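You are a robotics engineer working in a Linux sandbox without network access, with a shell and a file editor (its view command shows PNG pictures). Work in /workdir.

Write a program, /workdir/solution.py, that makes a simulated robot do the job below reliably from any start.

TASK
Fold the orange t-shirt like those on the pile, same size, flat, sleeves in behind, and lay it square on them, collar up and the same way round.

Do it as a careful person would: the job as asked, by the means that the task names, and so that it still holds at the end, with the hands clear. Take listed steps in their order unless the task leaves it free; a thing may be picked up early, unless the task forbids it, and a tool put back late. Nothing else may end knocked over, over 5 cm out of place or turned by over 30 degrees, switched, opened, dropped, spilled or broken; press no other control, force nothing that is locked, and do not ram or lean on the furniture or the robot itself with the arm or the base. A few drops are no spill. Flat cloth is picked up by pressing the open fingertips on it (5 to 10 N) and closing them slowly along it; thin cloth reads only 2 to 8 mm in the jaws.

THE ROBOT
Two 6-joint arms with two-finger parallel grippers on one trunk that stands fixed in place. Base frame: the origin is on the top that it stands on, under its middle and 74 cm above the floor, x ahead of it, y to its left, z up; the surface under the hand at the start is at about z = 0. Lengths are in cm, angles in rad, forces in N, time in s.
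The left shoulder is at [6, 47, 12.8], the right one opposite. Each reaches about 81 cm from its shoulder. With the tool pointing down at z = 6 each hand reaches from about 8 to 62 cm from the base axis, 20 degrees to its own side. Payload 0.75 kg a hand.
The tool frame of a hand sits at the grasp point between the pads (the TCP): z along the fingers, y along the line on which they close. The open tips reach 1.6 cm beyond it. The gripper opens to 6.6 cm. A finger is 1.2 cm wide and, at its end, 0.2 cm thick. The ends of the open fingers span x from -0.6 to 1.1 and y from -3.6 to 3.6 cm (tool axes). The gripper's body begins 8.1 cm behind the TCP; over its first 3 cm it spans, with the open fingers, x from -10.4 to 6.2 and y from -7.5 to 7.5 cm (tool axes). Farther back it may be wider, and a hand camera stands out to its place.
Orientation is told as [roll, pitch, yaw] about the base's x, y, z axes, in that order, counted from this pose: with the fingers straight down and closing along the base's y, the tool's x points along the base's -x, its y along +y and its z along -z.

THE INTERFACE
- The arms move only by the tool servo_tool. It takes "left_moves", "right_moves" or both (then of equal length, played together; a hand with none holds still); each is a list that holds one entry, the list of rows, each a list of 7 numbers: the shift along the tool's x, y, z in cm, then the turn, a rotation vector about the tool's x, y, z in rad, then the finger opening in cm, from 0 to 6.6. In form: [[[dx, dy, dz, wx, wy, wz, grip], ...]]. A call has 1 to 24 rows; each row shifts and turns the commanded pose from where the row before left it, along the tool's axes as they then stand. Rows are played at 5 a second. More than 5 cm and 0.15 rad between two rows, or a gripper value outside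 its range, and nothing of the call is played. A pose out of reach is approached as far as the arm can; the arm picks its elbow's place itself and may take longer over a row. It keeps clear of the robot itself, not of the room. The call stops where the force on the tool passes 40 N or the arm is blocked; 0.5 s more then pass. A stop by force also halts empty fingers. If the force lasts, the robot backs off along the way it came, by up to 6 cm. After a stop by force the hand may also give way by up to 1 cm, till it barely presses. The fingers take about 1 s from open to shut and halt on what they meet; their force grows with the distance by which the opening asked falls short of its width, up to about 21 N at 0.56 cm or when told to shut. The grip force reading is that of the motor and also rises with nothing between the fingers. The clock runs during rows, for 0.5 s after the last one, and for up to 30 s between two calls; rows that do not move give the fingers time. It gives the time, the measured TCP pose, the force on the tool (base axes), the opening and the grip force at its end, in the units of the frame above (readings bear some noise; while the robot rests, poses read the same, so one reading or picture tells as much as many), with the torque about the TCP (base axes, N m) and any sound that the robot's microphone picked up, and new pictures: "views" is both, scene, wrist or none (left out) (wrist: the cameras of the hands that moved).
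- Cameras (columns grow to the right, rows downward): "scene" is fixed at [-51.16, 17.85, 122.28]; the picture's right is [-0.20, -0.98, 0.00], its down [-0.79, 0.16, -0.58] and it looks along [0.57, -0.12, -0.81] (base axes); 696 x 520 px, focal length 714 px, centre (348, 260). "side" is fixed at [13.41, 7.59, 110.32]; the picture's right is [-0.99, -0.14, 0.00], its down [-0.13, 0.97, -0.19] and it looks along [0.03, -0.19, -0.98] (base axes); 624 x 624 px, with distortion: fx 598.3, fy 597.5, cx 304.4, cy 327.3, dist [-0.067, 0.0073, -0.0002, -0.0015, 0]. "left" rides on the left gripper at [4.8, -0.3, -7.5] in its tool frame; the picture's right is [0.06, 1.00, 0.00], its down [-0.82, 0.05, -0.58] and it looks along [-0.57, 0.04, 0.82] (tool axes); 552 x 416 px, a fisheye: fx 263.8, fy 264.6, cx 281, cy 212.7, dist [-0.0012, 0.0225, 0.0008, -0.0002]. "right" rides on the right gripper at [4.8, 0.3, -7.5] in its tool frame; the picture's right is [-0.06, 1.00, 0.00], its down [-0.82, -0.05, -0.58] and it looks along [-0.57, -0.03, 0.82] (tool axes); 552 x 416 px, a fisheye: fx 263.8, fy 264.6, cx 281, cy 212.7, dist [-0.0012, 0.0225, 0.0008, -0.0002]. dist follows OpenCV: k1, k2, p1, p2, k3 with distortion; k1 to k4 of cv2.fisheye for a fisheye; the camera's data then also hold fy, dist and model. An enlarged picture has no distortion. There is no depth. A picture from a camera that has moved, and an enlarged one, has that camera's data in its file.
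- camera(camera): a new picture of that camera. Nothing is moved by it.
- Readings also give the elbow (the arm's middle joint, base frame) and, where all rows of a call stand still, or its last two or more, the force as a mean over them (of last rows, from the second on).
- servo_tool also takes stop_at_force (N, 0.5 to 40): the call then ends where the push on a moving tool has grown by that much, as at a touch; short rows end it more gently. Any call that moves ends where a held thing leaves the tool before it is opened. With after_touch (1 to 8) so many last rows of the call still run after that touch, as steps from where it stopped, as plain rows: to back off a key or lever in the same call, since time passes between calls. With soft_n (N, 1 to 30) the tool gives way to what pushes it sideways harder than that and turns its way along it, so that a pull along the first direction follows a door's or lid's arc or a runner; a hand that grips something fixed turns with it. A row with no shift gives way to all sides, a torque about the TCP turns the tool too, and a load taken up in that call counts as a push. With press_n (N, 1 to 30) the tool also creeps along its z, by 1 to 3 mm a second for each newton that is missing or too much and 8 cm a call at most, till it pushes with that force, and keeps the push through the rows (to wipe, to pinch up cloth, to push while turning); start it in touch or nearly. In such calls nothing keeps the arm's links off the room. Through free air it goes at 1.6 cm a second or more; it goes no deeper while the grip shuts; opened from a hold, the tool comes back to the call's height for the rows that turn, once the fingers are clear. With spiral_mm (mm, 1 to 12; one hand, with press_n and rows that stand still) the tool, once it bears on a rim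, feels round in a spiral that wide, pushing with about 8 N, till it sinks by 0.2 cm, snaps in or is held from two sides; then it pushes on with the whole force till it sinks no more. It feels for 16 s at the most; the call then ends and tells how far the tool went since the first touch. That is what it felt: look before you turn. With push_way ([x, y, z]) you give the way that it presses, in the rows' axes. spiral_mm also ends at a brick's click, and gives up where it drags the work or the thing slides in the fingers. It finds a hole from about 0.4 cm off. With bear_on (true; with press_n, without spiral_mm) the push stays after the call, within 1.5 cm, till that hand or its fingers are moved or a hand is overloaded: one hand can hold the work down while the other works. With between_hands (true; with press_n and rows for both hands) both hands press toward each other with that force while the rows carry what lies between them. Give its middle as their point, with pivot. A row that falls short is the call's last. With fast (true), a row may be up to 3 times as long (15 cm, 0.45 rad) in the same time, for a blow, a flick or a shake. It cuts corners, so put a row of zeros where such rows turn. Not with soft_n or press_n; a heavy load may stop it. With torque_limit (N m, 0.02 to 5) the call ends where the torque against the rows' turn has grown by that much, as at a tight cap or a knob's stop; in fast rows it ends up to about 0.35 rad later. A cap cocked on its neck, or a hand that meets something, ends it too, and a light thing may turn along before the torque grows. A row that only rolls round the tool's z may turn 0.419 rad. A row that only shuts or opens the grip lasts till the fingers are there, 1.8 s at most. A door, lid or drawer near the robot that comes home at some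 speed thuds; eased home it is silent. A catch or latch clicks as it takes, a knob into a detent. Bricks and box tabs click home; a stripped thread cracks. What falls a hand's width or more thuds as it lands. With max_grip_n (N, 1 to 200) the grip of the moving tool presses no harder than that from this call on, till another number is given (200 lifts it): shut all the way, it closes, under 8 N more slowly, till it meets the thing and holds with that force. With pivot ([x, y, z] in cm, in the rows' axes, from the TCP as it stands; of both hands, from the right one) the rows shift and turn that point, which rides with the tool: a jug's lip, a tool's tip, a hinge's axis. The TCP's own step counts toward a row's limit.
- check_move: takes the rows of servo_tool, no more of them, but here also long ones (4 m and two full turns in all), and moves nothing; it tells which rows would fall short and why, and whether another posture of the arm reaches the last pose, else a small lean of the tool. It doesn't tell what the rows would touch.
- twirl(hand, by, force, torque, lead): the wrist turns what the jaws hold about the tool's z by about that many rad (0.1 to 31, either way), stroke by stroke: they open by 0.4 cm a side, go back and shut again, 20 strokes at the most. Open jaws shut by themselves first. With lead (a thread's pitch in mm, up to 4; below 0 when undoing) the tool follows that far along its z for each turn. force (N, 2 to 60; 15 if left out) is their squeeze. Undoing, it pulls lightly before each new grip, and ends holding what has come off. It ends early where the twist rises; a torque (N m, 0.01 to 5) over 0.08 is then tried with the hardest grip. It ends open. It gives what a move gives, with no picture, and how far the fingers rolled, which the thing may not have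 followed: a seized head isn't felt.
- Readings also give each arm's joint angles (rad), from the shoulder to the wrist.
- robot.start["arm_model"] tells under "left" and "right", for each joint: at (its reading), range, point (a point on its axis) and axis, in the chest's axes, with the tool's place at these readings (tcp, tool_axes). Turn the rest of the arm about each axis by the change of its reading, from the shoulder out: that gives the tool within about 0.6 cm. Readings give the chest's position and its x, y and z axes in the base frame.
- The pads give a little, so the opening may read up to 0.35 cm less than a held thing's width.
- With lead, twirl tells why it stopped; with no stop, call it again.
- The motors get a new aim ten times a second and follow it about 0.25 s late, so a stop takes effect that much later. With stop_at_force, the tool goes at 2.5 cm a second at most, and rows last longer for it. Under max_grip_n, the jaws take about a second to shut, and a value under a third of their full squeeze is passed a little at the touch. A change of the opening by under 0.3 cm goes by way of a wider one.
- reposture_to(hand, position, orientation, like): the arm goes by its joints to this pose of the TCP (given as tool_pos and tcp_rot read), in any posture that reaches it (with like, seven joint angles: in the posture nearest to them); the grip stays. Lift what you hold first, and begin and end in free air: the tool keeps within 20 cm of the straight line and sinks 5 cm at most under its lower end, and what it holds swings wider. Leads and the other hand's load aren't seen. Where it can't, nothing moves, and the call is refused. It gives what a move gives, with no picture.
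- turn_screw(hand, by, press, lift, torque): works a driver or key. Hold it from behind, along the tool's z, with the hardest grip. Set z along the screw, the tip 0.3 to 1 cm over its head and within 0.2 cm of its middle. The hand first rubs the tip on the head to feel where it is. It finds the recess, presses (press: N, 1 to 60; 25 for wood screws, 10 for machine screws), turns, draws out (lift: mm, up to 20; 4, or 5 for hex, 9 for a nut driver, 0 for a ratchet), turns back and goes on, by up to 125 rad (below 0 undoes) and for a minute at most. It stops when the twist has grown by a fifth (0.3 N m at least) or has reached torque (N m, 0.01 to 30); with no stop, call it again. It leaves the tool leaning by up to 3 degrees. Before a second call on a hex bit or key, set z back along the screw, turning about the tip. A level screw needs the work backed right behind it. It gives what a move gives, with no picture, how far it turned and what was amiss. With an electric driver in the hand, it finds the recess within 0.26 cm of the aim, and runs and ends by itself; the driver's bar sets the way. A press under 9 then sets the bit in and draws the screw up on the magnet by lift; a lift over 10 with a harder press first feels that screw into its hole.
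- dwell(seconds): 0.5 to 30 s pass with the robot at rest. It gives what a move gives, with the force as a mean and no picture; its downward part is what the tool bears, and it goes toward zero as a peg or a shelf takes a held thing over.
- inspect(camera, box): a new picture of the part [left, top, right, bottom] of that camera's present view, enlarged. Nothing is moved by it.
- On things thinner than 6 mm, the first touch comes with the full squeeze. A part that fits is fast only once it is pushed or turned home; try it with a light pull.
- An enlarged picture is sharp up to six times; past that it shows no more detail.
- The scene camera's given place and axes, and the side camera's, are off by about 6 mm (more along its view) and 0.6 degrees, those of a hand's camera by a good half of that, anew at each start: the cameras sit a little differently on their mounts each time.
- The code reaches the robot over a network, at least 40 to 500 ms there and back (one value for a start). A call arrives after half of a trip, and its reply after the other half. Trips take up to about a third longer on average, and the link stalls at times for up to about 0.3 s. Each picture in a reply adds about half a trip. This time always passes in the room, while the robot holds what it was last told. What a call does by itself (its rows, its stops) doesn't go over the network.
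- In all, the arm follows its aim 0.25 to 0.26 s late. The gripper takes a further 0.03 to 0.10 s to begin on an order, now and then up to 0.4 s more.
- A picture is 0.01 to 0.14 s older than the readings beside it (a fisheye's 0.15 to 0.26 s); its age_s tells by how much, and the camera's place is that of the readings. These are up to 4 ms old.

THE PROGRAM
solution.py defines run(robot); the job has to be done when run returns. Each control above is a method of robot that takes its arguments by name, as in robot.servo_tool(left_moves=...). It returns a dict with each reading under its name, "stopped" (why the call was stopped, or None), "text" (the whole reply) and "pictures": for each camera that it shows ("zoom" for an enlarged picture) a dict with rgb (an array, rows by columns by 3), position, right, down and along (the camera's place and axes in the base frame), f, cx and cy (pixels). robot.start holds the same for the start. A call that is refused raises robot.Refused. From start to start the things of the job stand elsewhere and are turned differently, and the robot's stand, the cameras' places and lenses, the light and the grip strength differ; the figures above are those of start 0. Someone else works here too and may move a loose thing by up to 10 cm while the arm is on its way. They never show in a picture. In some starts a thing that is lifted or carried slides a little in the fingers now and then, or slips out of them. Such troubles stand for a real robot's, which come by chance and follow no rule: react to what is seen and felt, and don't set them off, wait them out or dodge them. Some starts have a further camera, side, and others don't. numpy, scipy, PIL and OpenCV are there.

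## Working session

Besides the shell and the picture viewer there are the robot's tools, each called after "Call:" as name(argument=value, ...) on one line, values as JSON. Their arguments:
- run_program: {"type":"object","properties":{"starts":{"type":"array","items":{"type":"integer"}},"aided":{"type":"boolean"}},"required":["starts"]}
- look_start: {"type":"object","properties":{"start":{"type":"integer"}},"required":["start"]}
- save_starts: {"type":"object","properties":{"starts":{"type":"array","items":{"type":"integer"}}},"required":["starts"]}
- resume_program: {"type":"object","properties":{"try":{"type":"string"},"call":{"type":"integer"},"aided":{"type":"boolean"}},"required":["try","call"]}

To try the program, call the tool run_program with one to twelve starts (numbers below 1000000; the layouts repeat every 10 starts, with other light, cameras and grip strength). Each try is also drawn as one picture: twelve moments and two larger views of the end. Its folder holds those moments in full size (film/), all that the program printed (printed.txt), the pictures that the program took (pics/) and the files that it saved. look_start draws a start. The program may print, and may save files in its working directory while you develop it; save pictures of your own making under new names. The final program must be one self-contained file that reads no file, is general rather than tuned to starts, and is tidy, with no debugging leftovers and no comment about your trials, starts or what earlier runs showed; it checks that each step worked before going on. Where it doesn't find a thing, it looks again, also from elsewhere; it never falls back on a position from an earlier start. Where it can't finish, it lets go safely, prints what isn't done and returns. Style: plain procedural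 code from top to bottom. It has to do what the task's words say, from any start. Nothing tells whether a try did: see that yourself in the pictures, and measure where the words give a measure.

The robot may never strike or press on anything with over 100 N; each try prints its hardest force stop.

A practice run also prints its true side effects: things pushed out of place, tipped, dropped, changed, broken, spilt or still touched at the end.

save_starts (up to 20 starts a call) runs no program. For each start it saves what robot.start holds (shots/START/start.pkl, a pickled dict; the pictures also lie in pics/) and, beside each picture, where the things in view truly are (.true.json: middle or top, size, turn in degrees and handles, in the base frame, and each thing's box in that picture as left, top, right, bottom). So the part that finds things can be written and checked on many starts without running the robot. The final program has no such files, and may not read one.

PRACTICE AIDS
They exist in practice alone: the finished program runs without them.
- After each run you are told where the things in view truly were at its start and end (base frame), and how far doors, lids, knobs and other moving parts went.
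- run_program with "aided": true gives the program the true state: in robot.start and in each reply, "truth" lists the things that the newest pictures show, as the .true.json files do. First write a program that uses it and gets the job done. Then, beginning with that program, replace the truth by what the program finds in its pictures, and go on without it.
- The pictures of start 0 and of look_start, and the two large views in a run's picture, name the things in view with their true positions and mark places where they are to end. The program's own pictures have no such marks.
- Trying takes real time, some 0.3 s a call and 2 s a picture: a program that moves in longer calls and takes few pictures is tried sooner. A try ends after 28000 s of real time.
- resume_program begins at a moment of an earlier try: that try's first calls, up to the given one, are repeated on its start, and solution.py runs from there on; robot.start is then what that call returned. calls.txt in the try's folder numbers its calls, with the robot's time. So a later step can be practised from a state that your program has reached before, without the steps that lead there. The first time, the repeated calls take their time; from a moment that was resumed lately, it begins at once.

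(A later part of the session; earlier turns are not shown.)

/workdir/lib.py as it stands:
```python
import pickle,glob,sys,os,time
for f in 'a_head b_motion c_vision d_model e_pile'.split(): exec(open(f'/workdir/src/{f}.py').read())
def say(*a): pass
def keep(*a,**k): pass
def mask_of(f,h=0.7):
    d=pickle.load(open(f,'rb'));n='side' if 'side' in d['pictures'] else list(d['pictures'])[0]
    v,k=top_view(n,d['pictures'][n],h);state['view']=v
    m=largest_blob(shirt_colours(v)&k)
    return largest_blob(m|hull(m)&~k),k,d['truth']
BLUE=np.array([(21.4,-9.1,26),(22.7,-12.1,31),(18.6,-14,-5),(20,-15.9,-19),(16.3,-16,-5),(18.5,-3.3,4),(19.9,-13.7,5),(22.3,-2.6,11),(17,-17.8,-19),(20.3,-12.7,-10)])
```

```bash
cd /workdir && cat src/c_vision.py src/d_model.py src/e_pile.py
```

```text
# ---------------------------------------------------------------- pictures

def project(camera, points):
    """Pixels at which a camera shows points of the base frame."""
    rays = np.asarray(points, float) - np.asarray(camera["position"])
    x, y, z = (rays @ np.asarray(camera[axis]) for axis in ("right", "down", "along"))
    k = camera.get("dist")
    if camera.get("model") == "fisheye":
        r = np.hypot(x, y) + 1e-9
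        t = np.arctan2(r, z)
        scale = t * np.polyval([k[3], k[2], k[1], k[0], 1], t * t) / r
        u, v = x * scale, y * scale
    else:
        u, v = x / np.maximum(z, 1e-3), y / np.maximum(z, 1e-3)
        if k is not None:
            r2 = np.minimum(u * u + v * v, 2)
            scale = np.polyval([k[4], k[1], k[0], 1], r2)
            u, v = (u * scale + 2 * k[2] * u * v + k[3] * (r2 + 2 * u * u),
                    v * scale + 2 * k[3] * u * v + k[2] * (r2 + 2 * v * v))
    return np.stack([camera["cx"] + camera["f"] * u, camera["cy"] + camera.get("fy", camera["f"]) * v], -1)


def channels(view):
    return cv2.GaussianBlur(view, (3, 3), 0).astype(np.float32).transpose(2, 0, 1)


def orange(view):
    r, g, b = channels(view)
    return (r > 1.38 * g + 4) & (r > 1.8 * b + 4)


def yellow(view):
    r, g, b = channels(view)
    return (g > 1.45 * b + 4) & (r > g) & ~orange(view)


def shirt_colours(view):
    return orange(view) | yellow(view)


def pile_colour(view):
    """What has the colour of the largest dyed thing that is not orange."""
    colours = channels(view).transpose(1, 2, 0) + 4
    tint = np.log(colours) - np.log(colours).mean(-1, keepdims=True)
    tint -= np.median(tint[colours.min(-1) >= np.quantile(colours.min(-1), 0.8)], axis=0)
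    strength = np.linalg.norm(tint, axis=-1)
    dyed = opened((strength > 0.3) & (tint[..., 0] < 0.1) & (colours.max(-1) > 40), 0.6)
    if not dyed.any():
        return dyed
    own = np.median(tint[largest_blob(dyed)], axis=0)
    return opened(dyed & (tint @ unit(own) > 0.93 * strength) & (strength > 0.55 * np.linalg.norm(own)), 0.6)


def disc(radius):
    size = 2 * int(round(radius * PX)) + 1
    return cv2.getStructuringElement(cv2.MORPH_ELLIPSE, (size, size))


def opened(mask, radius):
    return cv2.morphologyEx(mask.astype(np.uint8), cv2.MORPH_OPEN, disc(radius)) > 0


def widened(mask, radius):
    return cv2.dilate(mask.astype(np.uint8), disc(radius)) > 0


def shifted(mask, shift):
    return ndimage.shift(mask, -np.asarray(shift) * PX, order=0)


def hull(mask):
    filled = np.zeros(mask.shape, np.uint8)
    if mask.any():
        cv2.fillConvexPoly(filled, cv2.convexHull(cv2.findNonZero(mask.astype(np.uint8))), 1)
    return filled > 0


def largest_blob(mask):
    mask = cv2.morphologyEx(mask.astype(np.uint8), cv2.MORPH_CLOSE, disc(0.4))
    contours = cv2.findContours(mask, cv2.RETR_EXTERNAL, cv2.CHAIN_APPROX_NONE)[0]
    blob = np.zeros(mask.shape, np.uint8)
    if contours:
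        cv2.drawContours(blob, [max(contours, key=cv2.contourArea)], 0, 1, -1)
    return blob > 0


def outline(mask):
    contours = cv2.findContours(mask.astype(np.uint8), cv2.RETR_EXTERNAL, cv2.CHAIN_APPROX_NONE)[0]
    return from_map(max(contours, key=cv2.contourArea)[:, 0])


def area(mask):
    return mask.sum() / PX ** 2


def inward(mask, point, radius=4.0):
    """The direction from a point on the outline into the cloth."""
    return unit(GRID[mask & (distance(GRID, point) < radius)].mean(0) - point)


def top_view(name, camera, height):
    """A picture redrawn on the table map, true for things at the given height, and where nothing hides these."""
    eye = np.asarray(camera["position"])
    rays = np.dstack([GRID, np.full(MAP_SHAPE, height)]) - eye
    view = cv2.remap(np.ascontiguousarray(camera["rgb"]), project(camera, eye + rays).astype(np.float32), None, cv2.INTER_LINEAR)
    if name in HANDS:
        position, axes = measured_pose(name)
        eye, rays = (eye - position) @ axes, rays @ axes
        at_tips = eye + rays * ((TIP - eye[2]) / np.maximum(rays[..., 2:], 1e-3))
        hidden = (at_tips[..., 0] < 1.0) & (np.abs(at_tips[..., 1]) > state["reply"][name + "_finger_gap"] / 2 - 0.6)
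    else:
        behind = (eye[0] + rays[..., 0] * (1 - SHELF_Z / eye[2]) > SHELF_X).astype(np.uint8)
        for point in MAST[MAST[:, 2] < 0.8 * eye[2]]:
            scale = (eye[2] - height) / (eye[2] - point[2])
            cv2.circle(behind, to_map(eye + scale * (point - eye)).astype(int).tolist(), int(2.6 * scale * PX), 1, -1)
        hidden = behind > 0
    colours = channels(view)
    light = colours.max(0)
    dark = (light < 0.35 * np.quantile(light, 0.9)) & (np.ptp(colours, axis=0) < 0.35 * light + 6)
    return view, ~hidden & ~widened(opened(dark, 0.8), 0.6)


def offset(mask, known, other, weight, reach=4):
    """How far a second view of a thing lies from the first, and the weighted area on which they still differ."""
    def overlap(first, second):
        return cv2.matchTemplate(np.pad(first, reach * PX).astype(np.float32), (second * weight).astype(np.float32), cv2.TM_CCORR)

    mismatch = (overlap(mask & known, ~other) + overlap(~mask & known, other)) / PX ** 2
    shifts = np.stack(np.indices(mismatch.shape), -1) / PX - reach
    best = np.unravel_index(np.argmin(mismatch + 0.25 * (shifts ** 2).sum(-1)), mismatch.shape)
    return shifts[best], float(mismatch[best])


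# ---------------------------------------------------------------- the shirt's shape

# The flat shirt in its own frame: x toward the collar; the other side is the mirror image.
NECK, SEAM, CUFF, UNDER_CUFF, ARMPIT, HEM = np.array(
    [[21.5, 5.4], [15.7, 15.6], [10.5, 24.7], [3.5, 19.6], [3.8, 15.6], [-21.3, 15.6]])
MIRROR = np.array([1.0, -1.0])
BODY = np.array([NECK, SEAM, HEM, HEM * MIRROR, SEAM * MIRROR, NECK * MIRROR])
SLEEVE = np.array([SEAM, CUFF, UNDER_CUFF, ARMPIT])
STATIONS = np.arange(-17.0, 15, 3)


def fit_shape(mask, guess, parts, counts):
    """The frame near a guess in which a shape best explains a mask, and the area left unexplained.

    parts lists the shape's polygons with how surely each shows, counts is the part of the map that is compared.
    """
    seen, weight = (cv2.resize(m.astype(np.float32), None, fx=0.5, fy=0.5, interpolation=cv2.INTER_AREA) for m in (mask, counts))

    def misfit(frame):
        expected = np.zeros_like(seen)
        for part, sureness in parts:
            cv2.fillConvexPoly(expected, np.round((to_map(placed(part, frame)) - 0.5) * 8).astype(np.int32), sureness, shift=4)
        return float((weight * (expected * (1 - seen) + seen * (expected == 0))).sum()) * 4 / PX ** 2

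    for _ in range(2):
        best = optimize.minimize(misfit, guess, method="Nelder-Mead", options={
            "initial_simplex": np.vstack([guess, guess + np.diag([3, 3, 8])]), "maxfev": 120, "xatol": 0.05, "fatol": 0.1})
        guess = best.x
    return best.x, best.fun


def fit_flat(mask, guess, sleeves, counts):
    """Fit the flat shirt; sleeves tells how surely these lie spread out."""
    return fit_shape(mask, guess, [(SLEEVE, sleeves), (SLEEVE * MIRROR, sleeves), (BODY, 1.0)], counts)


def fit_hem(mask):
    """The frame (x outward) of the edge that looks most like the hem, and the area left unexplained."""
    points = GRID[::2, ::2][mask[::2, ::2]]
    fits = []
    for angle in range(-50, 51, 2):
        x, y = within(points, (0, 0, angle)).T
        edge = np.quantile(x, 0.99) + 0.2
        band = y[x > edge - 8]
        misfit = 16 * HEM[1] + (len(band) - 2 * (np.abs(band - band.mean()) < HEM[1]).sum()) * 4 / PX ** 2
        fits.append((np.array([*placed([edge, band.mean()], np.array([0, 0, angle])), angle]), misfit))
    return min(fits, key=lambda fit: fit[1])


def farthest(mask, frame, direction, among=None):
    """The point of the outline that lies farthest in a direction; all in the coordinates of a frame."""
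    points = within(outline(mask), frame)
    if among is not None:
        points = points[among(*points.T)]
    if not len(points):
        raise Setback("the shirt does not lie where it should")
    return points[np.argmax(points @ direction)]


def side_edge(mask, frame, along, side):
    return farthest(mask, frame, (0, side), lambda x, y: np.abs(x - along) < 0.7)[1]


def top_edge(mask, frame, across):
    return farthest(mask, frame, (1, 0), lambda x, y: np.abs(y - across) < 0.4)[0]


def box_around(mask, angle=None):
    """The frame, length and width of the smallest rectangle around a mask; x is near the angle or along the longer side."""
    middle, (length, width), turn = cv2.minAreaRect(outline(mask).astype(np.float32))
    if angle is None:
        angle = turn + 90 * (length < width)
    if abs(wrap(turn - angle, 180)) > 45:
        length, width = width, length
    return np.array([*middle, angle + wrap(turn - angle, 90)]), length, width


# ---------------------------------------------------------------- looking

def fixed_cameras():
    """The fixed cameras, the one that shows the work best coming first."""
    pictures = state["robot"].start["pictures"]
    work = (np.abs(GRID - [34, 6]) < [25, 32]).all(-1)
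    return sorted((name for name in ("side", "scene") if name in pictures),
                  key=lambda name: top_view(name, pictures[name], 0)[1][work].mean() + 0.25 * (name == "side"), reverse=True)


def survey(colours, height, what):
    """Map a thing by its colours, from more and more places until all of it has been seen."""
    found, known = np.zeros(MAP_SHAPE, bool), np.zeros(MAP_SHAPE, bool)
    holding = [fingertip(hand) for hand in HANDS if holds(hand)]
    matters = np.all([distance(GRID, point) > radius for point, radius in
                      [((0, 0), 7), *[(point, 13) for point in SHOULDER.values()], *[(point, 18) for point in holding]]], axis=0)
    missing = found
    for source in state["cameras"] + ([] if holding else [(32, 20), (32, -14)]):
        name = source
        if source not in state["cameras"]:
            spot = GRID[largest_blob(missing)].mean(0) if missing.any() else np.array(source)
            spot = np.clip(spot, (18, -28), (48, 30))
            name = "left" if spot[1] > 0 else "right"
            move({name: [at(z=28, grip=OPEN), at(spot, yaw=bearing(name, spot), tilt=(0, 0)), at()]})
        reply = state["robot"].camera(camera=name)
        keep(state.pop("label", "more"), reply)  #dbg
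        view, free = top_view(name, reply["pictures"][name], height)
        if name in HANDS:
            step_aside([name])
        part = opened(colours(view) & free, 0.2)
        if found.any():
            shift, _ = offset(found, known, part, free & widened(missing, 8))
            part, free = shifted(part, -shift), shifted(free, -shift)
        else:
            state["view"] = view
        found, known = found | part & ~known, known | free
        pieces = ndimage.label(widened(found, 0.4) | ~known)[0]
        thing = found & np.isin(pieces, pieces[largest_blob(found) & found][:1])
        mask = largest_blob(thing | hull(thing) & ~known)
        missing = widened(mask, 1.0) & ~known & matters
        if area(mask) > 120 and area(missing) < 4:
            break
    if area(mask) < 120:
        raise Setback(f"{what} is nowhere to be seen")
    return mask


def find_shirt(height=0.7):
    return survey(shirt_colours, height, "the orange shirt")


def shows_print(shirt):
    """Whether the print on the shirt's front was in the latest view."""
    return area(opened(yellow(state["view"]), 0.6) & shirt) > 3


def find_pile():
    """The top shirt of the pile: its frame (x toward the collar, where it is narrower), size and outline."""
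    mask = survey(pile_colour, PILE_TOP - 0.5, "the pile")
    frame, length, width = box_around(mask)
    along = within(GRID[mask], frame)[:, 0]
    frame[2] = wrap(frame[2] + 180 * ((along > length / 2 - 2).sum() > (along < 2 - length / 2).sum()))
    say("pile", frame, length, width)  #dbg
    shape = within(cv2.convexHull(outline(mask).astype(np.float32))[:, 0], frame)
    return {"frame": frame, "length": length + ROUNDED_EDGES, "width": width + ROUNDED_EDGES, "shape": shape}


def follow_pile():
    """See whether the pile has been moved, going by as much of it as shows."""
    pile, name = state["pile"], state["cameras"][0]
    reply = state["robot"].camera(camera=name)
    keep("follow", reply)  #dbg
    view, free = top_view(name, reply["pictures"][name], PILE_TOP - 0.5)
    counts = free & ~widened(shirt_colours(view), 1.0) & (distance(GRID, pile["frame"]) < 36)
    seen, frame = pile_colour(view) & counts, pile["frame"]
    expected = cv2.fillConvexPoly(np.zeros(MAP_SHAPE, np.uint8), np.round(to_map(placed(pile["shape"], frame))).astype(np.int32), 1) > 0
    guesses = [frame] + ([np.array([*GRID[seen].mean(0), frame[2]])] if area(seen) > 100 else [])
    moved, misfit = min((fit_shape(seen, guess, [(pile["shape"], 1.0)], counts) for guess in guesses), key=lambda fit: fit[1])
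    say("follow", moved - frame, misfit, area((seen ^ expected) & counts), area(seen & ~expected))  #dbg
    if area(seen & ~expected) > 8 and misfit < area((seen ^ expected) & counts) - 15:
        pile["frame"] = moved
        say("pile", moved)  #dbg
    return pile["frame"]
```

```bash
cd /workdir && cat src/f_hands.py dev/dbg.py dev/v1.py
```

```text
# ---------------------------------------------------------------- handling cloth

def off_pile(points):
    """How far points lie outside the pile."""
    pile = state["pile"]
    return (np.abs(within(points, pile["frame"])) - [pile["length"] / 2, pile["width"] / 2]).max(-1)


def ground(point, margin=0.0):
    return PILE_TOP * (off_pile(point[:2]) < margin)


def nearest_yaw(hand, point, yaw, period=180):
    return bearing(hand, point) + wrap(yaw - bearing(hand, point), period)


def yaw_by_pile(point, yaw):
    """Close to the pile, the fingers have to open along its edge."""
    pile = state["pile"]
    if off_pile(point) > 6.5:
        return yaw
    return pile["frame"][2] + 90 * np.argmax(np.abs(within(point, pile["frame"])) - [pile["length"] / 2, pile["width"] / 2])


def reach(hand, point):
    return distance(point, SHOULDER[hand])


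def grip_pose(hand, point, yaw, tilt=(0, 0)):
    """The yaw and the least tilt that reach a point of the table with both fingertips level."""
    ahead = nearest_yaw(hand, point, yaw)
    lean = bearing(hand, point) + np.clip(ahead - bearing(hand, point), -45, 45)
    yaw += (lean - ahead) * (reach(hand, point) > 56)
    return yaw, workable_tilt(hand, at(point + 1.5 * way(bearing(hand, point)), 0, yaw, tilt, 0), way(lean))


def hover(spots, shirt, height):
    """Bring the hands over their spots; their own cameras tell where the cloth lies, and whether it still does as mapped."""
    paths = {}
    for hand, (point, *stance) in spots.items():
        if point[0] > WALL_X - 2.5 or not 14 < reach(hand, point) < 73 or distance(point, (0, 0)) < 7:
            raise Setback("the shirt lies out of reach")
        low = max(ground(point) + height + 4.5, ground(point, 4) + 1.8)
        clear = max(low + 4, ground(point, 6) + 7)
        paths[hand] = [at(z=max(clear, state[hand][2])), at(point + state["shift"][hand], clear, *grip_pose(hand, point, *stance), OPEN),
                       at(z=low), at()]
    move(paths, views="wrist")
    keep("hover", spots=spots, mask=shirt, shift=dict(state["shift"]))  #dbg
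    for hand, (point, *_) in spots.items():
        view, free = top_view(hand, state["reply"]["pictures"][hand], ground(point) + height)
        weight = free * np.exp(-distance(GRID, point + state["shift"][hand]) ** 2 / 50)
        more, mismatch = offset(shifted(shirt, state["shift"][hand]), np.ones(MAP_SHAPE, bool), shirt_colours(view), weight)
        say("shift", hand, state["shift"][hand] + more, "mismatch", mismatch, "of", float(weight.sum() / PX ** 2))  #dbg
        if mismatch > 10 or np.linalg.norm(more) > 3.5:
            return False
        state["shift"][hand] = state["shift"][hand] + more
    return True


def pinch(points, gap, height, firmer):
    """Press the open fingertips on the cloth and close them along it."""
    goals = {hand: point + state["shift"][hand] for hand, point in points.items()}
    aims = {hand: goal - 0.4 * way(bearing(hand, goal)) for hand, goal in goals.items()}
    for _ in range(2):
        move({hand: [at(aim, ground(points[hand]) + z, grip=gap) for z in (height + 2.2, height + 0.7, 0.65 - reach(hand, aim) / 65)]
              for hand, aim in aims.items()})
        aims = {hand: aim + goals[hand] - fingertip(hand)[:2] for hand, aim in aims.items() if distance(fingertip(hand), goals[hand]) > 1.0}
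        if not aims:
            break
    depths = {hand: fingertip(hand)[2] - 0.1 - (1 + firmer) * reach(hand, goal) / 80 for hand, goal in goals.items()}
    move({hand: [at(z=depth), at(grip=gap / 2), at(grip=0)] for hand, depth in depths.items()})
    return all(holds(hand) for hand in points)


def grasp(choose, shirt, gap=4.0, height=0.3):
    """Pinch the shirt at the spots (point, yaw, tilt) that choose picks from its outline; look again after a miss. Gives the latest map."""
    for attempt in range(4):
        spots = choose(shirt)
        if hover(spots, shirt, height) or attempt > 0:
            if pinch({hand: spot[0] for hand, spot in spots.items()}, min(gap + 0.7 * attempt, OPEN), height, 0.2 * attempt):
                return shirt
        let_go(spots)
        step_aside(spots)
        shirt = find_shirt()
    raise Setback("the fingers caught no cloth")


def held_point(hand):
    """The point of the map that a hand holds."""
    return fingertip(hand)[:2] - state["shift"][hand]


def carry(paths, step=4.8):
    move(paths, step, carrying=True)


def let_go(hands):
    """Open the hands and draw them off the cloth along their fingers."""
    paths = {}
    for hand in hands:
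        back = [state[hand][:3] - length * state["commanded"][hand][1][:, 2] for length in (1.8, 5.5)]
        paths[hand] = [at(z=max(state[hand][2], fingertip(hand)[2])), at(grip=max(3.5, state[hand][6]))] + [at(point, point[2]) for point in back] + [at(z=max(back[1][2], 12))]
    move(paths)


def step_aside(hands=HANDS):
    rest = {"left": (27, 54), "right": (30, -38)}
    move({hand: [at(rest[hand], 26, bearing(hand, rest[hand]), (0, 0))] for hand in hands})


def set_down():
    """Free both hands, laying what one of them carries on the table in front."""
    carrying = [hand for hand in HANDS if holds(hand) and fingertip(hand)[2] > 10][:1]
    others = [hand for hand in HANDS if hand not in carrying]
    let_go(others)
    step_aside(others)
    for hand in carrying:
        point = FRONT * (1, 2 * np.sign(SHOULDER[hand][1]))
        move({hand: [at(point, max(state[hand][2], 30), bearing(hand, point), (0, 0)), at(z=6)]})
        let_go(carrying)
        step_aside(carrying)


def pair(middle, direction, span):
    """Where the two hands stand, side by side across a direction."""
    return {"left": middle + span / 2 * way(direction + 90), "right": middle - span / 2 * way(direction + 90)}


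def stretch(middle, direction, spans):
    """Part the hands by stages until the cloth between them is taut; gives the span that keeps it nearly so."""
    for span in spans:
        carry({hand: [at(point)] for hand, point in pair(middle, direction, span).items()})
        lag = span - distance(fingertip("left"), fingertip("right"))
        if lag > 2.1:
            return span - 2 * lag + 2.5
    return span - 1


def lay(ends, direction, track):
    """Lay hanging cloth out behind the hands, which travel in a direction; a track lists the way left to go, height and tilt."""
    carry({hand: [at(end - left * way(direction), max(z, ground(end - left * way(direction), 5) + 2.3), tilt=tilt * way(direction))
                  for left, z, tilt in track] for hand, end in ends.items()})


def swing(ends, height, tilts, rise):
    """Paths that swing the held edge over to its ends, tilting the hands on the way; rise is their height for their length."""
    paths = {}
    for hand, end in ends.items():
        start, end = state[hand].copy(), end + state["shift"][hand]
        length = distance(start, end)
        if rise > 0.5:
            track = [(0.2, 0.45 * length + 1), (0.7, rise * length + 1.2), (1.1, 0.55 * length + 1), (1.06, height + 1.5), (1, height)]
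        else:
            track = [((1 - np.cos(a)) / 2, np.interp(a, (0, np.pi), (max(start[2], 0.5), height)) + (rise * length + 0.8) * np.sin(a))
                     for a in np.linspace(0, np.pi, 7)[1:]]
        paths[hand] = [at(start[:2] + part * (end - start[:2]), z, tilt=start[4:6] + min(part, 1) * (tilts[hand] - start[4:6]))
                       for part, z in track]
    return paths



import os, pickle, time, traceback
T0=time.time(); COUNT=[0]
START=int(re.search(r"start(\d+)",os.getcwd()).group(1)) if "start" in os.getcwd() else 0
def say(*a):
    with open("log.txt","a") as f: print(*[np.round(x,1).tolist() if isinstance(x,(np.ndarray,float,np.floating)) else x for x in a],file=f)
def log(r,hands):
    extra=[l for l in r["text"].split("\n") if not l.startswith(("left_","right_","chest","clock","left joints","right joints","pictures"))]
    if extra: say("  TEXT",str(extra)[:300])
    for h in hands:
        say(f"  [{time.time()-T0:.0f}s {r['clock']}] {h[0]}",state[h],"err",np.array(r[h+'_tool_pos'])-state['commanded'][h][0],"F",r[h+'_ft_force'],"gap",r[h+'_finger_gap'])
def keep(name,reply=None,**kw):
    reply=reply or state["reply"]
    t=[x for x in reply.get("truth") or [] if x["name"].startswith("orange")]
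    t=t[0] if t else None
    say(f"#{COUNT[0]:02d} {name}",*([t.get(k) for k in ("own_corners","neck","top_z")] if t else []))
    pickle.dump(dict(kw,pictures=reply["pictures"],truth=t,reply={k:v for k,v in reply.items() if k not in("pictures","arm_model")}),open(f"s{COUNT[0]:02d}_{name}.pkl","wb")); COUNT[0]+=1
def closeup(name,centre,r=22,camera="side"):
    cam=state["robot"].start["pictures"][camera];H,W=cam["rgb"].shape[:2]
    uv=project(cam,[[centre[0]+x,centre[1]+y,0] for x in (-r,r) for y in (-r,r)])
    keep(name,state["robot"].inspect(camera=camera,box=[int(x) for x in np.clip([*uv.min(0),*uv.max(0)],0,[W-1,H-1]*2)]))



SH = ((5.7, 1.1, 4.0), (6.4, 2.0, 5.8))[START % 2]
ARC, PATIENCE = 0.29, 300
say("variant", SH)
```

```bash
cd /workdir && cat src/g_steps.py
```

```text
# ---------------------------------------------------------------- spreading the shirt

def loose_tip(shirt):
    """A spot for the left hand on a part that stands out: on the right, which turns the shirt over, unless it lies on its front."""
    liking = (0.15, 0.4) if box_around(shirt)[1] > 35 and not shows_print(shirt) else (0.1, -0.25)
    points = outline(shirt)
    points = points[(off_pile(points) > 4) & (distance(points, (0, 0)) > 17) & (points[:, 0] < 57)
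                    & (np.abs(reach("left", points) - 45) < 24)]
    if len(points):
        tip = points[np.argmax(distance(points, GRID[shirt].mean(0)) + points @ liking)]
        point = tip + 2 * inward(shirt, tip)
        return {"left": (point, nearest_yaw("left", point, yaw_by_pile(point, angle_of(point - tip))))}
    pile = state["pile"]
    points = GRID[opened(shirt, 1.5) & (off_pile(GRID) < -2.5)]
    if not len(points):
        raise Setback("the shirt lies out of reach")
    shoulder = placed([pile["length"] / 2, pile["width"] / 2 - 4.5], pile["frame"])
    return {"left": (points[np.argmin(distance(points, shoulder))], pile["frame"][2])}


def far_end(shirt):
    points = outline(shirt)
    tip = points[np.argmax(distance(points, state["left"]))]
    point = tip + 2 * inward(shirt, tip)
    yaw = nearest_yaw("right", point, angle_of(point - tip), 90)
    return {"right": (point, nearest_yaw("right", point, yaw_by_pile(point, yaw)))}


def free_cuff(shirt):
    """The cuff that sticks out when the shirt was laid down by its other cuff and a hem corner."""
    beyond = GRID[..., 0] > 37
    fits = [fit_flat(shirt, np.array([33, GRID[shirt].mean(0)[1], angle]), 1.0, beyond) for angle in (45, -45)]
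    frame, misfit = min(fits, key=lambda fit: fit[1])
    say("cuff", frame, misfit)  #dbg
    if misfit > 85:
        raise Setback("no sleeve came free")
    hand, side = ("right", -1) if frame[2] > 0 else ("left", 1)
    points = outline(shirt)
    tip = points[np.argmin(distance(points, placed([5, 23.5 * side], frame)))]
    point = tip + 2 * inward(shirt, tip)
    return {hand: (point, bearing(hand, point))}


def shows_hem(shirt, tolerance):
    hem, misfit = fit_hem(shirt)
    say("hem", hem, misfit)  #dbg
    return misfit < tolerance and abs(hem[2]) < 40


def lay_in_front(spans, track):
    """Hang the shirt between the hands and lay it down with its lower end pointing away."""
    carry({hand: [at(z=16), at(point, track[0][1] + 3, yaw, (0, 0))] for (hand, point), yaw in zip(pair(FRONT, 0, spans[0] - 6).items(), (-55, 55))})
    span = stretch(FRONT, 0, spans)
    say("span", span)  #dbg
    lay(pair(np.array([30, FRONT[1]]), 0, span - 1.5), 180, track)


def shake_out():
    """Work from corner to corner until the shirt lies on its front with the hem spread out."""
    state["label"] = "start"  #dbg
    grasp(loose_tip, find_shirt(), gap=5, height=1.0)
    state["shift"]["right"] = state["shift"]["left"]
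    start = state["left"][:2]
    carry({"left": [at(start + 0.2 * (FRONT - start), 22), at([38, 12], 42), at([44, -5], 50, -50, (0, 0)), at([47, 3], 43),
                    at([48, 21], 18), at([48, 37], 3, -30, 30 * way(-15))]})
    state["label"] = "dragged"  #dbg
    grasp(far_end, find_shirt())
    lay_in_front((43, 47, 50, 53), [(24, 30, 0), (24, 27, 0), (19, 22, 0), (12.5, 14, 0), (4, 4.5, 0), (1, 2, 0)])
    state["label"] = "diag"  #dbg
    shirt = find_shirt()
    if not shows_hem(shirt, 22):
        let_go(free_cuff(shirt))
        grasp(free_cuff, shirt)
    lay_in_front((41, 44), [(24, 35, 0)] * 3 + [(23, 33, 0), (5, 17, 0), (1, 8, 0), (0, 2, 0)])
    let_go(HANDS)
    step_aside()
    state["label"] = "rect"  #dbg
    shirt = find_shirt()
    if not shows_hem(shirt, 34) or shows_print(shirt):
        raise Setback("the shirt did not open out on its front")
    return shirt


def folding_places():
    """Frames for laying the shirt out clear of everything, and for folding it within reach of both hands."""
    frames = np.stack(np.meshgrid(np.arange(30, 40, 0.5), np.arange(10, 32, 0.5), np.arange(140, 166, 2.0)), -1).reshape(-1, 3)

    def spots(*points):
        points = np.array(points, float)
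        return frames[:, None, :2] + points[:, :1] * way(frames[:, 2]).T[:, None] + points[:, 1:] * way(frames[:, 2] + 90).T[:, None]

    def cost(*lacks):
        return sum(np.maximum(lack.max(-1), 0) ** 2 for lack in lacks)

    room = cost(2 * (spots([-24, -7], HEM * MIRROR)[..., 0] - 58), 8 - distance(spots(CUFF, SEAM), (0, 0)),
                15 - reach("left", spots(NECK, NECK * MIRROR, SEAM * MIRROR)))
    laying = cost(1.5 * (1.5 - off_pile(spots(*np.linspace(SEAM, HEM, 12)))), 1.5 * (2.5 - off_pile(spots(CUFF, UNDER_CUFF))),
                  reach("right", spots([-20, 14])) - 66)
    folding = cost(reach("right", spots([19, 7.5], [-21, 7.5])) - 66, 19 - reach("left", spots([19, -7.5])),
                   3 - off_pile(spots(*np.linspace([19, 9.5], [-21, 9.5], 12))))
    both = np.argmin(room + laying + folding + 0.01 * frames[:, 1])
    if (room + laying + folding)[both] < 9:
        return frames[both], frames[both]
    second = frames[np.argmin(room + folding + 0.02 * frames[:, 1])]
    return frames[np.argmin(room + laying + 0.02 * (distance(frames, second) - 6) ** 2 + 0.025 * (frames[:, 2] - second[2]) ** 2)], second


def hem_corners(shirt):
    hem, _ = fit_hem(shirt)
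    spots = {}
    for hand, side in (("left", 1), ("right", -1)):
        across = side_edge(shirt, hem, -4, side) - 2 * side
        spots[hand] = placed([top_edge(shirt, hem, across) - 0.8, across], hem), hem[2] + 90
    return spots


def edge_spot(shirt, frame, along, side, inset):
    """A spot for the left hand on a side edge of the shirt, with room for the outer finger beside the pile."""
    across = side_edge(shirt, frame, along, side) - side * inset
    while off_pile(placed([along, across + 2.5 * side], frame)) < 1.2:
        across -= 0.3 * side
    return {"left": (placed([along, across], frame), frame[2] - 180)}


def lay_flat(shirt, place):
    """Hang the shirt by its hem corners and lay it out on its front beside the pile; the right hand keeps its corner."""
    back = place[2] - 180
    grasp(hem_corners, shirt)
    span = distance(fingertip("left"), fingertip("right"))
    carry({hand: [at(state[hand][:2] - (10, 0), 16), at(state[hand][:2] - (14, 0), 40), at(point, 47, back + 90, (0, 0))]
           for hand, point in pair(place[:2], back, span).items()})
    span = max(stretch(place[:2], back, (28.5, 30)), span)
    say("span", span)  #dbg
    lay(pair(placed([-20, 0], place) + (state["shift"]["left"] + state["shift"]["right"]) / 2, back, span), back,
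        [(left, 46, 0) for left in (23, 27, 31, 35, 39, 42, 43.5, 44, 44, 44, 44)]
        + [(44, 43, 0), (36, 37, 0), (20, 22.5, 0), (3, 4.5, 12), (0, 2, 12)])
    let_go(["left"])
    step_aside(["left"])
    state["label"] = "flat"  #dbg
    shirt = find_shirt()
    frame, misfit = fit_flat(shirt, place, 0.2, distance(GRID, fingertip("right")) > 9)
    say("flat", frame, misfit)  #dbg
    if misfit > 140 or shows_print(shirt):
        raise Setback("the shirt did not lie flat on its front")
    return shirt, frame


# ---------------------------------------------------------------- folding

def side_edges(shirt, frame, side):
    return np.array([side_edge(shirt, frame, along, side) for along in STATIONS])


def along_line(frame, across):
    """The frame moved onto the line that lies so far across it at the stations."""
    slope, middle = stats.siegelslopes(across, STATIONS)
    return np.array([*placed([0, middle], frame), frame[2] + np.degrees(slope)])


def fold_held_edge(frame, held, line, rise):
    """Fold what the hands hold over a line along the shirt, allowing for the cloth that the bend takes up; look at the result."""
    say("pinched at", *held.values(), "line", line)  #dbg
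    ends = {hand: placed([x, 2 * line - y + np.clip(0.5 * (y - line), -2.4, 2.4)], frame) for hand, (x, y) in held.items()}
    tilts = {"left": state["left"][4:6] + 35 * np.sign(line) * way(frame[2] + 90), "right": np.zeros(2)}
    move(swing(ends, 2.0, tilts, rise), step=4)
    let_go(held)
    step_aside(held)
    state["label"] = "side"  #dbg
    return find_shirt()


def fold_near_side(shirt, frame, closer, line):
    """Fold in the side next to the pile by its sleeve and hem corner, first sliding the shirt to a closer frame if there is one."""
    grasp(lambda shirt: edge_spot(shirt, frame, 6.5, 1, 0.9), shirt)
    held = {hand: within(held_point(hand), frame) for hand in HANDS}
    if closer is not None:
        carry({hand: [at(placed(held[hand] - (0, z / 3), step) + state["shift"][hand], z, state[hand][3] + step[2] - frame[2], (0, 0))
                      for step in (frame, closer)] for hand, z in (("left", 9), ("right", 2.5))}, step=2.5)
        frame = closer
    shirt = fold_held_edge(frame, {hand: point + (0, 0.5 - 1.3 * SIDES[hand]) for hand, point in held.items()}, line, 0.38 if closer is None else 0.2)
    frame, misfit = fit_flat(shirt, frame, 0.2, within(GRID, frame)[..., 1] < 6)
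    say("shifted", frame, misfit, side_edges(shirt, frame, 1))  #dbg
    return shirt, frame


def fold_in(shirt, frame, along, side, line):
    """Fold one point of a side edge in over a line along the shirt, unless it is there already; the other edge tells how the shirt slid."""
    sleeve = along > 0
    for leeway in (2.0, 2.6, 3.2):
        if side * side_edge(shirt, frame, along, side) < line + leeway + 0.3 * sleeve:
            return shirt, frame
        other_edge = side_edges(shirt, frame, -side)
        grasp(lambda shirt: edge_spot(shirt, frame, along, side, 0.9 if sleeve else 0.5), shirt)
        shirt = fold_held_edge(frame, {"left": within(held_point("left"), frame)}, side * line, 0.38 if sleeve else 0.7)
        frame = along_line(frame, side_edges(shirt, frame, -side) - other_edge)
        say("shifted", frame, side_edges(shirt, frame, side))  #dbg
    raise Setback("a side would not fold in")


def middle_line(shirt, frame):
    return along_line(frame, (side_edges(shirt, frame, 1) + side_edges(shirt, frame, -1)) / 2)


def collar_middle(shirt, frame):
    """How far across a frame the collar lies, going by its two ends, which stand out from the shoulders."""
    return np.mean([farthest(shirt, frame, (1, 0.1 * side), lambda x, y: side * y > 1.5)[1] for side in (1, -1)])


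def fold_sides(shirt, frame, closer):
    """Fold both sides in with their sleeves, so that a strip almost as wide as the pile remains."""
    half = state["pile"]["width"] / 2 - 0.7
    shirt, frame = fold_near_side(shirt, frame, closer, half)
    for side in (1, -1):
        for along in (6.5, -15.5):
            line = half if side > 0 else half - np.clip(0.4 * (side_edge(shirt, frame, along, 1) - half + 1.2), -0.3, 1)
            shirt, frame = fold_in(shirt, frame, along, side, line)
    closeup("zstrip", frame, 24)  #dbg
    frame = middle_line(shirt, frame)
    widths = side_edges(shirt, frame, 1) - side_edges(shirt, frame, -1)
    say("strip", widths, collar_middle(shirt, frame))  #dbg
    if np.abs(widths - 2 * half)[2:].max() > 4 or abs(collar_middle(shirt, frame)) > 2.3:
        raise Setback("the sides did not fold straight")
    return shirt, frame


def shoulders(shirt, frame):
    """Spots at the two ends of the collar."""
    frame = middle_line(shirt, frame)
    across = {hand: collar_middle(shirt, frame) - SH[0] * side for hand, side in SIDES.items()}
    left, right = (placed([top_edge(shirt, frame, across[hand]) - SH[1], across[hand]], frame) for hand in HANDS)
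    yaw = frame[2] - 90 if reach("left", left) > 21 else bearing("left", left) + 135
    return {"left": (left, yaw, -6 * way(yaw)), "right": (right, bearing("right", right), 34 * way(bearing("right", right)))}


def fold_in_half(shirt, frame):
    """Bring the shoulders down over the hem, which turns the collar up."""
    for _ in range(3):
        shirt = grasp(lambda shirt: shoulders(shirt, frame), shirt, gap=SH[2], height=0.4)
        frame = middle_line(shirt, frame)
        crease = farthest(shirt, frame, (1, 0))[0] - state["pile"]["length"] - 1.5
        held = {hand: within(held_point(hand), frame) for hand in HANDS}
        say("pinched at", *held.values(), "crease", crease)  #dbg
        ends = {hand: placed([2 * crease - x - 0.5 * SIDES[hand], y], frame) for hand, (x, y) in held.items()}
        paths = swing(ends, 2.2, {"left": np.zeros(2), "right": 38 * way(80)}, ARC)
        back = {hand: [at(state[hand], 1.5)] for hand in HANDS}
        move({hand: path[:1] for hand, path in paths.items()}, step=3)
        if all(holds(hand) for hand in HANDS):
            break
        move(back)
        let_go(HANDS)
        step_aside()
        shirt = find_shirt()
    else:
        raise Setback("the shoulders slipped out of the fingers")
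    move({hand: path[1:] for hand, path in paths.items()}, step=4)
    keep("over", state["robot"].camera(camera="side"))  #dbg
    let_go(HANDS)
    step_aside()
    state["label"] = "half"  #dbg
    shirt = find_shirt(1.5)
    frame, length, width = box_around(shirt, frame[2] - 180)
    along, across = within((ends["left"] + ends["right"]) / 2, frame)
    say("half", frame, length, width, "fill", 100 * area(shirt) / length / width, "collar", along - length / 2, across)  #dbg
    closeup("zhalf", frame, 17)  #dbg
    if not is_folded(shirt, frame[2], 3.6) or along < length / 2 - 2.5 or abs(across) > 3:
        raise Setback("the shirt did not fold in half neatly")
    return shirt, frame


def is_folded(shirt, angle, tolerance):
    """Whether the shirt is square and of the pile's size, with nothing sticking out at its sides."""
    frame, length, width = box_around(shirt, angle)
    sides = np.quantile(within(GRID[shirt], frame)[:, 1], (0.1, 0.9))
    sticking_out = width / 2 - np.abs(sides).min() - np.ptp(sides) / 8
    return (max(abs(length - state["pile"]["length"]), abs(width - state["pile"]["width"])) < tolerance
            and sticking_out < tolerance - 1 and area(shirt) > 0.82 * length * width and not shows_print(shirt))


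# ---------------------------------------------------------------- stacking

def facing_tilt(hand, angle, back=0):
    """The tilt with which the hands clear each other across the shirt, and the mast as they lean back from it."""
    return (0.3 * back - 33 * SIDES[hand]) * way(angle + 90) - back * way(angle)


def crease_spots(shirt, frame):
    """Spots on the crease, far enough in for the folded sides to hang straight from them."""
    crease = farthest(shirt, frame, (-1, 0))[0]
    middle = np.mean([side_edge(shirt, frame, crease + 4, side) for side in (1, -1)])
    spots = {}
    for hand, side in SIDES.items():
        across = middle + 6 * side
        edge = farthest(shirt, frame, (-1, 0), lambda x, y: np.abs(y - across) < 0.4)[0]
        spots[hand] = placed([edge + 1.2, across], frame), frame[2] - 90 * side, facing_tilt(hand, frame[2])
    return spots


def lay_on_pile(shirt, frame):
    """Hang the folded shirt by its crease and lay it on the pile, collar first."""
    _, length, _ = box_around(shirt, frame[2])
    grasp(lambda shirt: crease_spots(shirt, frame), shirt, gap=5, height=1.3)
    held = {hand: within(held_point(hand), frame) for hand in HANDS}
    say("held at", *held.values())  #dbg
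    middle, hang = (held["left"] + held["right"]) / 2, length - 3.5
    yaws = {hand: state[hand][3] - frame[2] for hand in HANDS}

    def go(frame, origin, track):
        carry({hand: [at(placed(point - middle + origin + (along, 0), frame) + state["shift"][hand], z, yaws[hand] + frame[2],
                         facing_tilt(hand, frame[2], back)) for along, z, back in track] for hand, point in held.items()}, step=3.5)

    high = PILE_TOP + hang + 7
    go(frame, middle, [(0, ground(frame) + 5, 0), (0.6 * hang, high, 0)])
    keep("hang", state["robot"].camera(camera="scene"))  #dbg
    go(follow_pile(), (3.1 - length / 2, 0), [(hang, high - 1, 0)] * 5 + [(along, PILE_TOP + z, back) for along, z, back in (
        (hang, hang + 1, 0), (0.47 * hang, 0.55 * hang, 8), (2, 4, 28), (0, 2.3, 28))])
    carry({hand: [at(2 * state[hand][:2] - fingertip(hand)[:2])] for hand in HANDS})
    keep("held_end", state["robot"].camera(camera="side"))  #dbg
    move({hand: [at(grip=3.5), at(z=PILE_TOP + 12)] for hand in HANDS}, step=3)


def pat_down():
    """Pat out the bulges that the fingers have left along the crease."""
    path = []
    for spot in ((-7, -4.5), (-7, 4.5), (-1, 4.5), (-1, -4.5)):
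        point = placed(spot, state["pile"]["frame"]) + state["shift"]["right"]
        path += [at(point, PILE_TOP + z, bearing("right", point), (0, 0), 4) for z in (9, 3.3, 1.8, 1.8, 9, 9)]
    move({"right": path})


def check_stack():
    """See that the shirt lies folded on the pile, edge over edge."""
    goal, pile = follow_pile(), state["pile"]
    state["label"] = "end"  #dbg
    shirt = find_shirt(PILE_TOP + 1.5)
    points = within(outline(shirt), goal)
    edges = np.abs([points.max(0), points.min(0)]) - [pile["length"] / 2, pile["width"] / 2]
    closeup("zend", goal, 17); frame, length, width = box_around(shirt, goal[2])  #dbg
    say("end", within(frame[:2], goal), frame[2] - goal[2], length, width, "fill", 100 * area(shirt) / length / width, "edges", edges)  #dbg
    if not is_folded(shirt, goal[2], 2.5):
        raise Setback("the fold came loose on the way to the pile")
    if np.abs(edges).max() > 2.5:
        raise Setback("the shirt does not lie square on the pile")


def run(robot):
    take_over(robot)
    state["cameras"] = fixed_cameras()
    for _ in range(ATTEMPTS):
        try:
            step_aside()
            if "pile" not in state:
                state["label"] = "pile"  #dbg
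                state["pile"] = find_pile()
            shirt = shake_out()
            follow_pile()
            first, second = folding_places()
            state["place"], state["second"] = first, second; say("places", first, second)  #dbg
            shirt, frame = lay_flat(shirt, first)
            shirt, frame = fold_sides(shirt, frame, second if (first != second).any() else None)
            shirt, frame = fold_in_half(shirt, frame)
            lay_on_pile(shirt, frame)
            step_aside()
            pat_down()
            step_aside(["right"])
            check_stack()
            print("The orange shirt lies folded on the pile.")
            return
        except (Setback, robot.Refused) as setback:
            trouble = str(setback)
            say("SETBACK", trouble, traceback.format_exc()[-600:])  #dbg
        try:
            set_down()
        except (Setback, robot.Refused) as setback:
            trouble = str(setback)
        if state["reply"]["clock"] > PATIENCE: break  #dbg
    print("Not done: the orange shirt does not lie neatly folded on the pile, because " + trouble + ".")
```

```bash
cd /workdir && cat dr.py dg.py fake.py | head -150; python dr.py 016 start107 | head -40
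```

```text
import re,glob,sys,numpy as np,pickle,os
from lib import *
for f in sorted(glob.glob(f'runs/{sys.argv[1]}_start*/log.txt')):
    L=open(f).read().split('\n');out=[]
    for i,l in enumerate(L):
        if re.match(r'#\d+ hover',l):
            D=pickle.load(open(os.path.dirname(f)+'/s'+l[1:].split()[0]+'_hover.pkl','rb'));state['reply']=D['reply']
            for k in L[i-len(D['spots']):i]:
                m=re.match(r'  \[\S+ (\S+)\] (\w) (\[.*?\]) err (\[.*?\]) F (\[.*?\]) gap (.*)',k)
                if not m: continue
                h=m.group(2);a,e,F=[np.array(eval(m.group(j))) for j in(3,4,5)];hand='left' if h=='l' else 'right'
                r=np.hypot(a[0]-6,a[1]-(47 if h=='l' else -47))
                rot=np.degrees(Rotation.from_matrix(measured_pose(hand)[1]@pose(hand,a)[1].T).as_rotvec())
                if r>38: out.append(f"{float(m.group(1)):.0f}{h}{r:.0f}:{e[2]}"+(str(np.round(rot).astype(int).tolist()).replace(' ','') if len(sys.argv)>2 else ''))
    if len(sys.argv)<3 or sys.argv[2] in f: print(f[14:-8],*out)
from lib import *
from tv import show,mont
names=['h0','h1','s2','s3','n'];ims=[];Ls=[];std=[]
for f in sorted(glob.glob(f'runs/{sys.argv[1]}_start*/s*_diag.pkl')):
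    D=pickle.load(open(f,'rb'));state['reply']=D['reply'];m,k,t=mask_of(f)
    if not t: continue
    P=np.array(t['own_corners']+[t['neck']])[:,:2];H=[fingertip(h) for h in HANDS]
    lab=[names[np.argmin(distance(P,h))] for h in H];span=distance(*H)
    beyond=GRID[...,0]>37
    fits=[fit_flat(m,np.array([33,GRID[m].mean(0)[1],a]),1.0,beyond) for a in(45,-45)]
    if lab==['s3','h1'] and 's05' in f: std.append([span,*fits[0][0][2:],fits[0][1],fits[1][1]]);continue
    o=outline(m);o=o[o[:,0]>38];T=[o[np.argmax(o@[1,.6*s])] for s in(1,-1)]
    print(f[5:8],f[14:-9],lab,round(span),[(round(a[2]),round(b)) for a,b in fits],'tips',[(names[np.argmin(distance(P,p))],round(distance(P,p).min())) for p in T],'print',round(area(opened(yellow(state['view']),.6)&m)))
    im=show(f,box=(24,62,-22,38),res=4)
    for p in T: cv2.circle(im,(int((38-p[1])*4),int((62-p[0])*4)),4,(0,255,0),1)
    ims.append(im);Ls.append(f[6:8]+' '+f[14:-9])
print(len(std),np.percentile(std,[0,10,50,90,100],axis=0).round().T)
cv2.imwrite('v/a.png',mont(ims,7,None,Ls))
"""dry run: kinematic robot, synthetic masks"""
import pickle,os,sys,time,numpy as np,cv2
from scipy.spatial.transform import Rotation as Rot
src=open('/workdir/solution.py').read()
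n=sys.argv[1] if len(sys.argv)>1 else '2'
os.makedirs('/tmp/f/x_start'+n,exist_ok=True);os.chdir('/tmp/f/x_start'+n);os.system('rm -f *')
st=pickle.load(open(f'/workdir/shots/{n}/start.pkl','rb'))
D=np.diag([-1.,1,-1]);g={}
class R:
    start=st; Refused=ValueError; rows=0; calls=0
    P={h:[np.array(st[h+'_tool_pos'])+[0,0,.5],Rot.from_euler('xyz',st[h+'_tcp_rot']).as_matrix()@D] for h in('left','right')};now=dict(st)
    def servo_tool(s,**k):
        hs=[h for h in('left','right') if h+'_moves' in k];close=99;low=99;post=99
        for i in range(len(k[hs[0]+'_moves'][0])):
            for h in hs:
                a=np.array(k[h+'_moves'][0]);r=a[i]
                assert 1<=len(a)<=24 and np.linalg.norm(r[:3])<=5 and np.linalg.norm(r[3:6])<=.15
                p,A=s.P[h];s.P[h]=[p+A@r[:3],A@Rot.from_rotvec(r[3:6]).as_matrix()]
                s.now.update({h+'_tool_pos':s.P[h][0].tolist(),h+'_tcp_rot':Rot.from_matrix(s.P[h][1]@D).as_euler('xyz').tolist(),h+'_finger_gap':max(.3,r[6])})
                w=np.linalg.norm(s.P[h][0]-20*s.P[h][1][:,2]-g['SHOULDER'][h])
                if w>58.5: g['say']('FAR',h,w,s.P[h][0])
            H=[p+(g['HAND_HULL']+[0,0,1.6])@A.T for p,A in s.P.values()]
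            u=np.random.RandomState(0).randn(600,3);u/=np.linalg.norm(u,axis=1)[:,None]
            H=[np.vstack([x,x-5*A[:,2]]) for x,(p,A) in zip(H,s.P.values())]
            M=g['MAST'][10:70:4];post=min(post,*[((x@u.T).min(0)-M@u.T).max(1).min()-2.5 for x in H])
            close=min(close,((H[0]@u.T).min(0)-(H[1]@u.T).max(0)).max());low=min(low,min(x[:,2].min() for x in H))
        if close<1.5 or low<1.5 or post<3: g['say']('CLOSE',close,'LOW',low,'POST',post,s.now['clock'],*[s.P[h][0] for h in hs])
        s.rows+=len(a);s.calls+=1;s.now['clock']=round(s.rows*.2+s.calls*.8,1)
        return dict(s.now)
    def camera(s,camera): return dict(s.now,pictures={camera:st['pictures'][camera]})
    def inspect(s,camera,box): return dict(s.now,pictures={'zoom':st['pictures'][camera]})
exec(src,g)
def poly(ps,frame):
    m=np.zeros(g['MAP_SHAPE'],np.uint8)
    for p in ps: cv2.fillPoly(m,[np.round(g['to_map'](g['placed'](p,np.array(frame,float)))).astype(np.int32)],1)
    return m>0
def rect(a,b,w,v=None): v=v or w;return np.array([[a,w],[b,w],[b,-v],[a,-v]])
real=g['find_shirt'];flats=[]
def look(*a,**k):
    name=g['state'].get('label')
    if name=='start': return real()
    g['say']('look',name);g['state'].pop('label',None)
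    if name=='dragged': return poly([rect(0,38,4)],(46,-2,90))
    flat=[g['BODY'],g['SLEEVE'],g['SLEEVE']*g['MIRROR']]
    if name=='diag': return poly(flat,(30,11,41))&(g['GRID'][...,0]>30)
    if name=='rect': return poly([rect(27,49,14.5)],(0,6,0))
    P=g['state']['second' if flats else 'place'];flats.append(1)
    if name=='side': name=['hem1','sleeve-1','hem-1'][min(len(flats)-2,2)]
    if name=='sleeve1': return poly([rect(-21,-5,15.6),rect(-5,21,9,19.5)],P)
    if name=='hem1': return poly(flat,P)&poly([rect(-30,30,8.8,40)],P)
    if name=='sleeve-1': return poly([rect(-21,-5,9,15.6),rect(-5,21,9)],P)
    if name in('hem-1','fix'): return poly([rect(-21,21,8.8)],P)
    if name=='half': return poly([rect(-26,-2.5,9.0)],P)
    if name=='end': return poly([rect(-11,11,9.3)],g['state']['pile']['frame']+[0,0,0])
    return poly(flat,P)
g['find_shirt']=look;g['offset0']=g['offset'];g['offset']=lambda *a:(g['offset0'](*a)[0]*0,0)
t=time.process_time();r=R();g['run'](r);print('ok',r.now['clock'],'s cpu',time.process_time()-t)
107 26r60:-1.1[-2,0,0] 46r65:-0.7[-1,0,0] 72l46:-0.1[0,0,0] 72r58:-0.8[-1,0,0] 135l50:-0.0[0,0,0] 150r66:-1.1[-1,-1,0] 174l64:-0.8[0,1,0] 186l63:-0.8[1,1,0] 207l62:1.2[-1,0,0] 224l49:0.5[0,0,1] 246r71:-1.4[-2,0,0] 270l61:-0.0[1,0,0] 291r65:0.6[1,0,0] 313l57:-0.2[0,0,0]
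```

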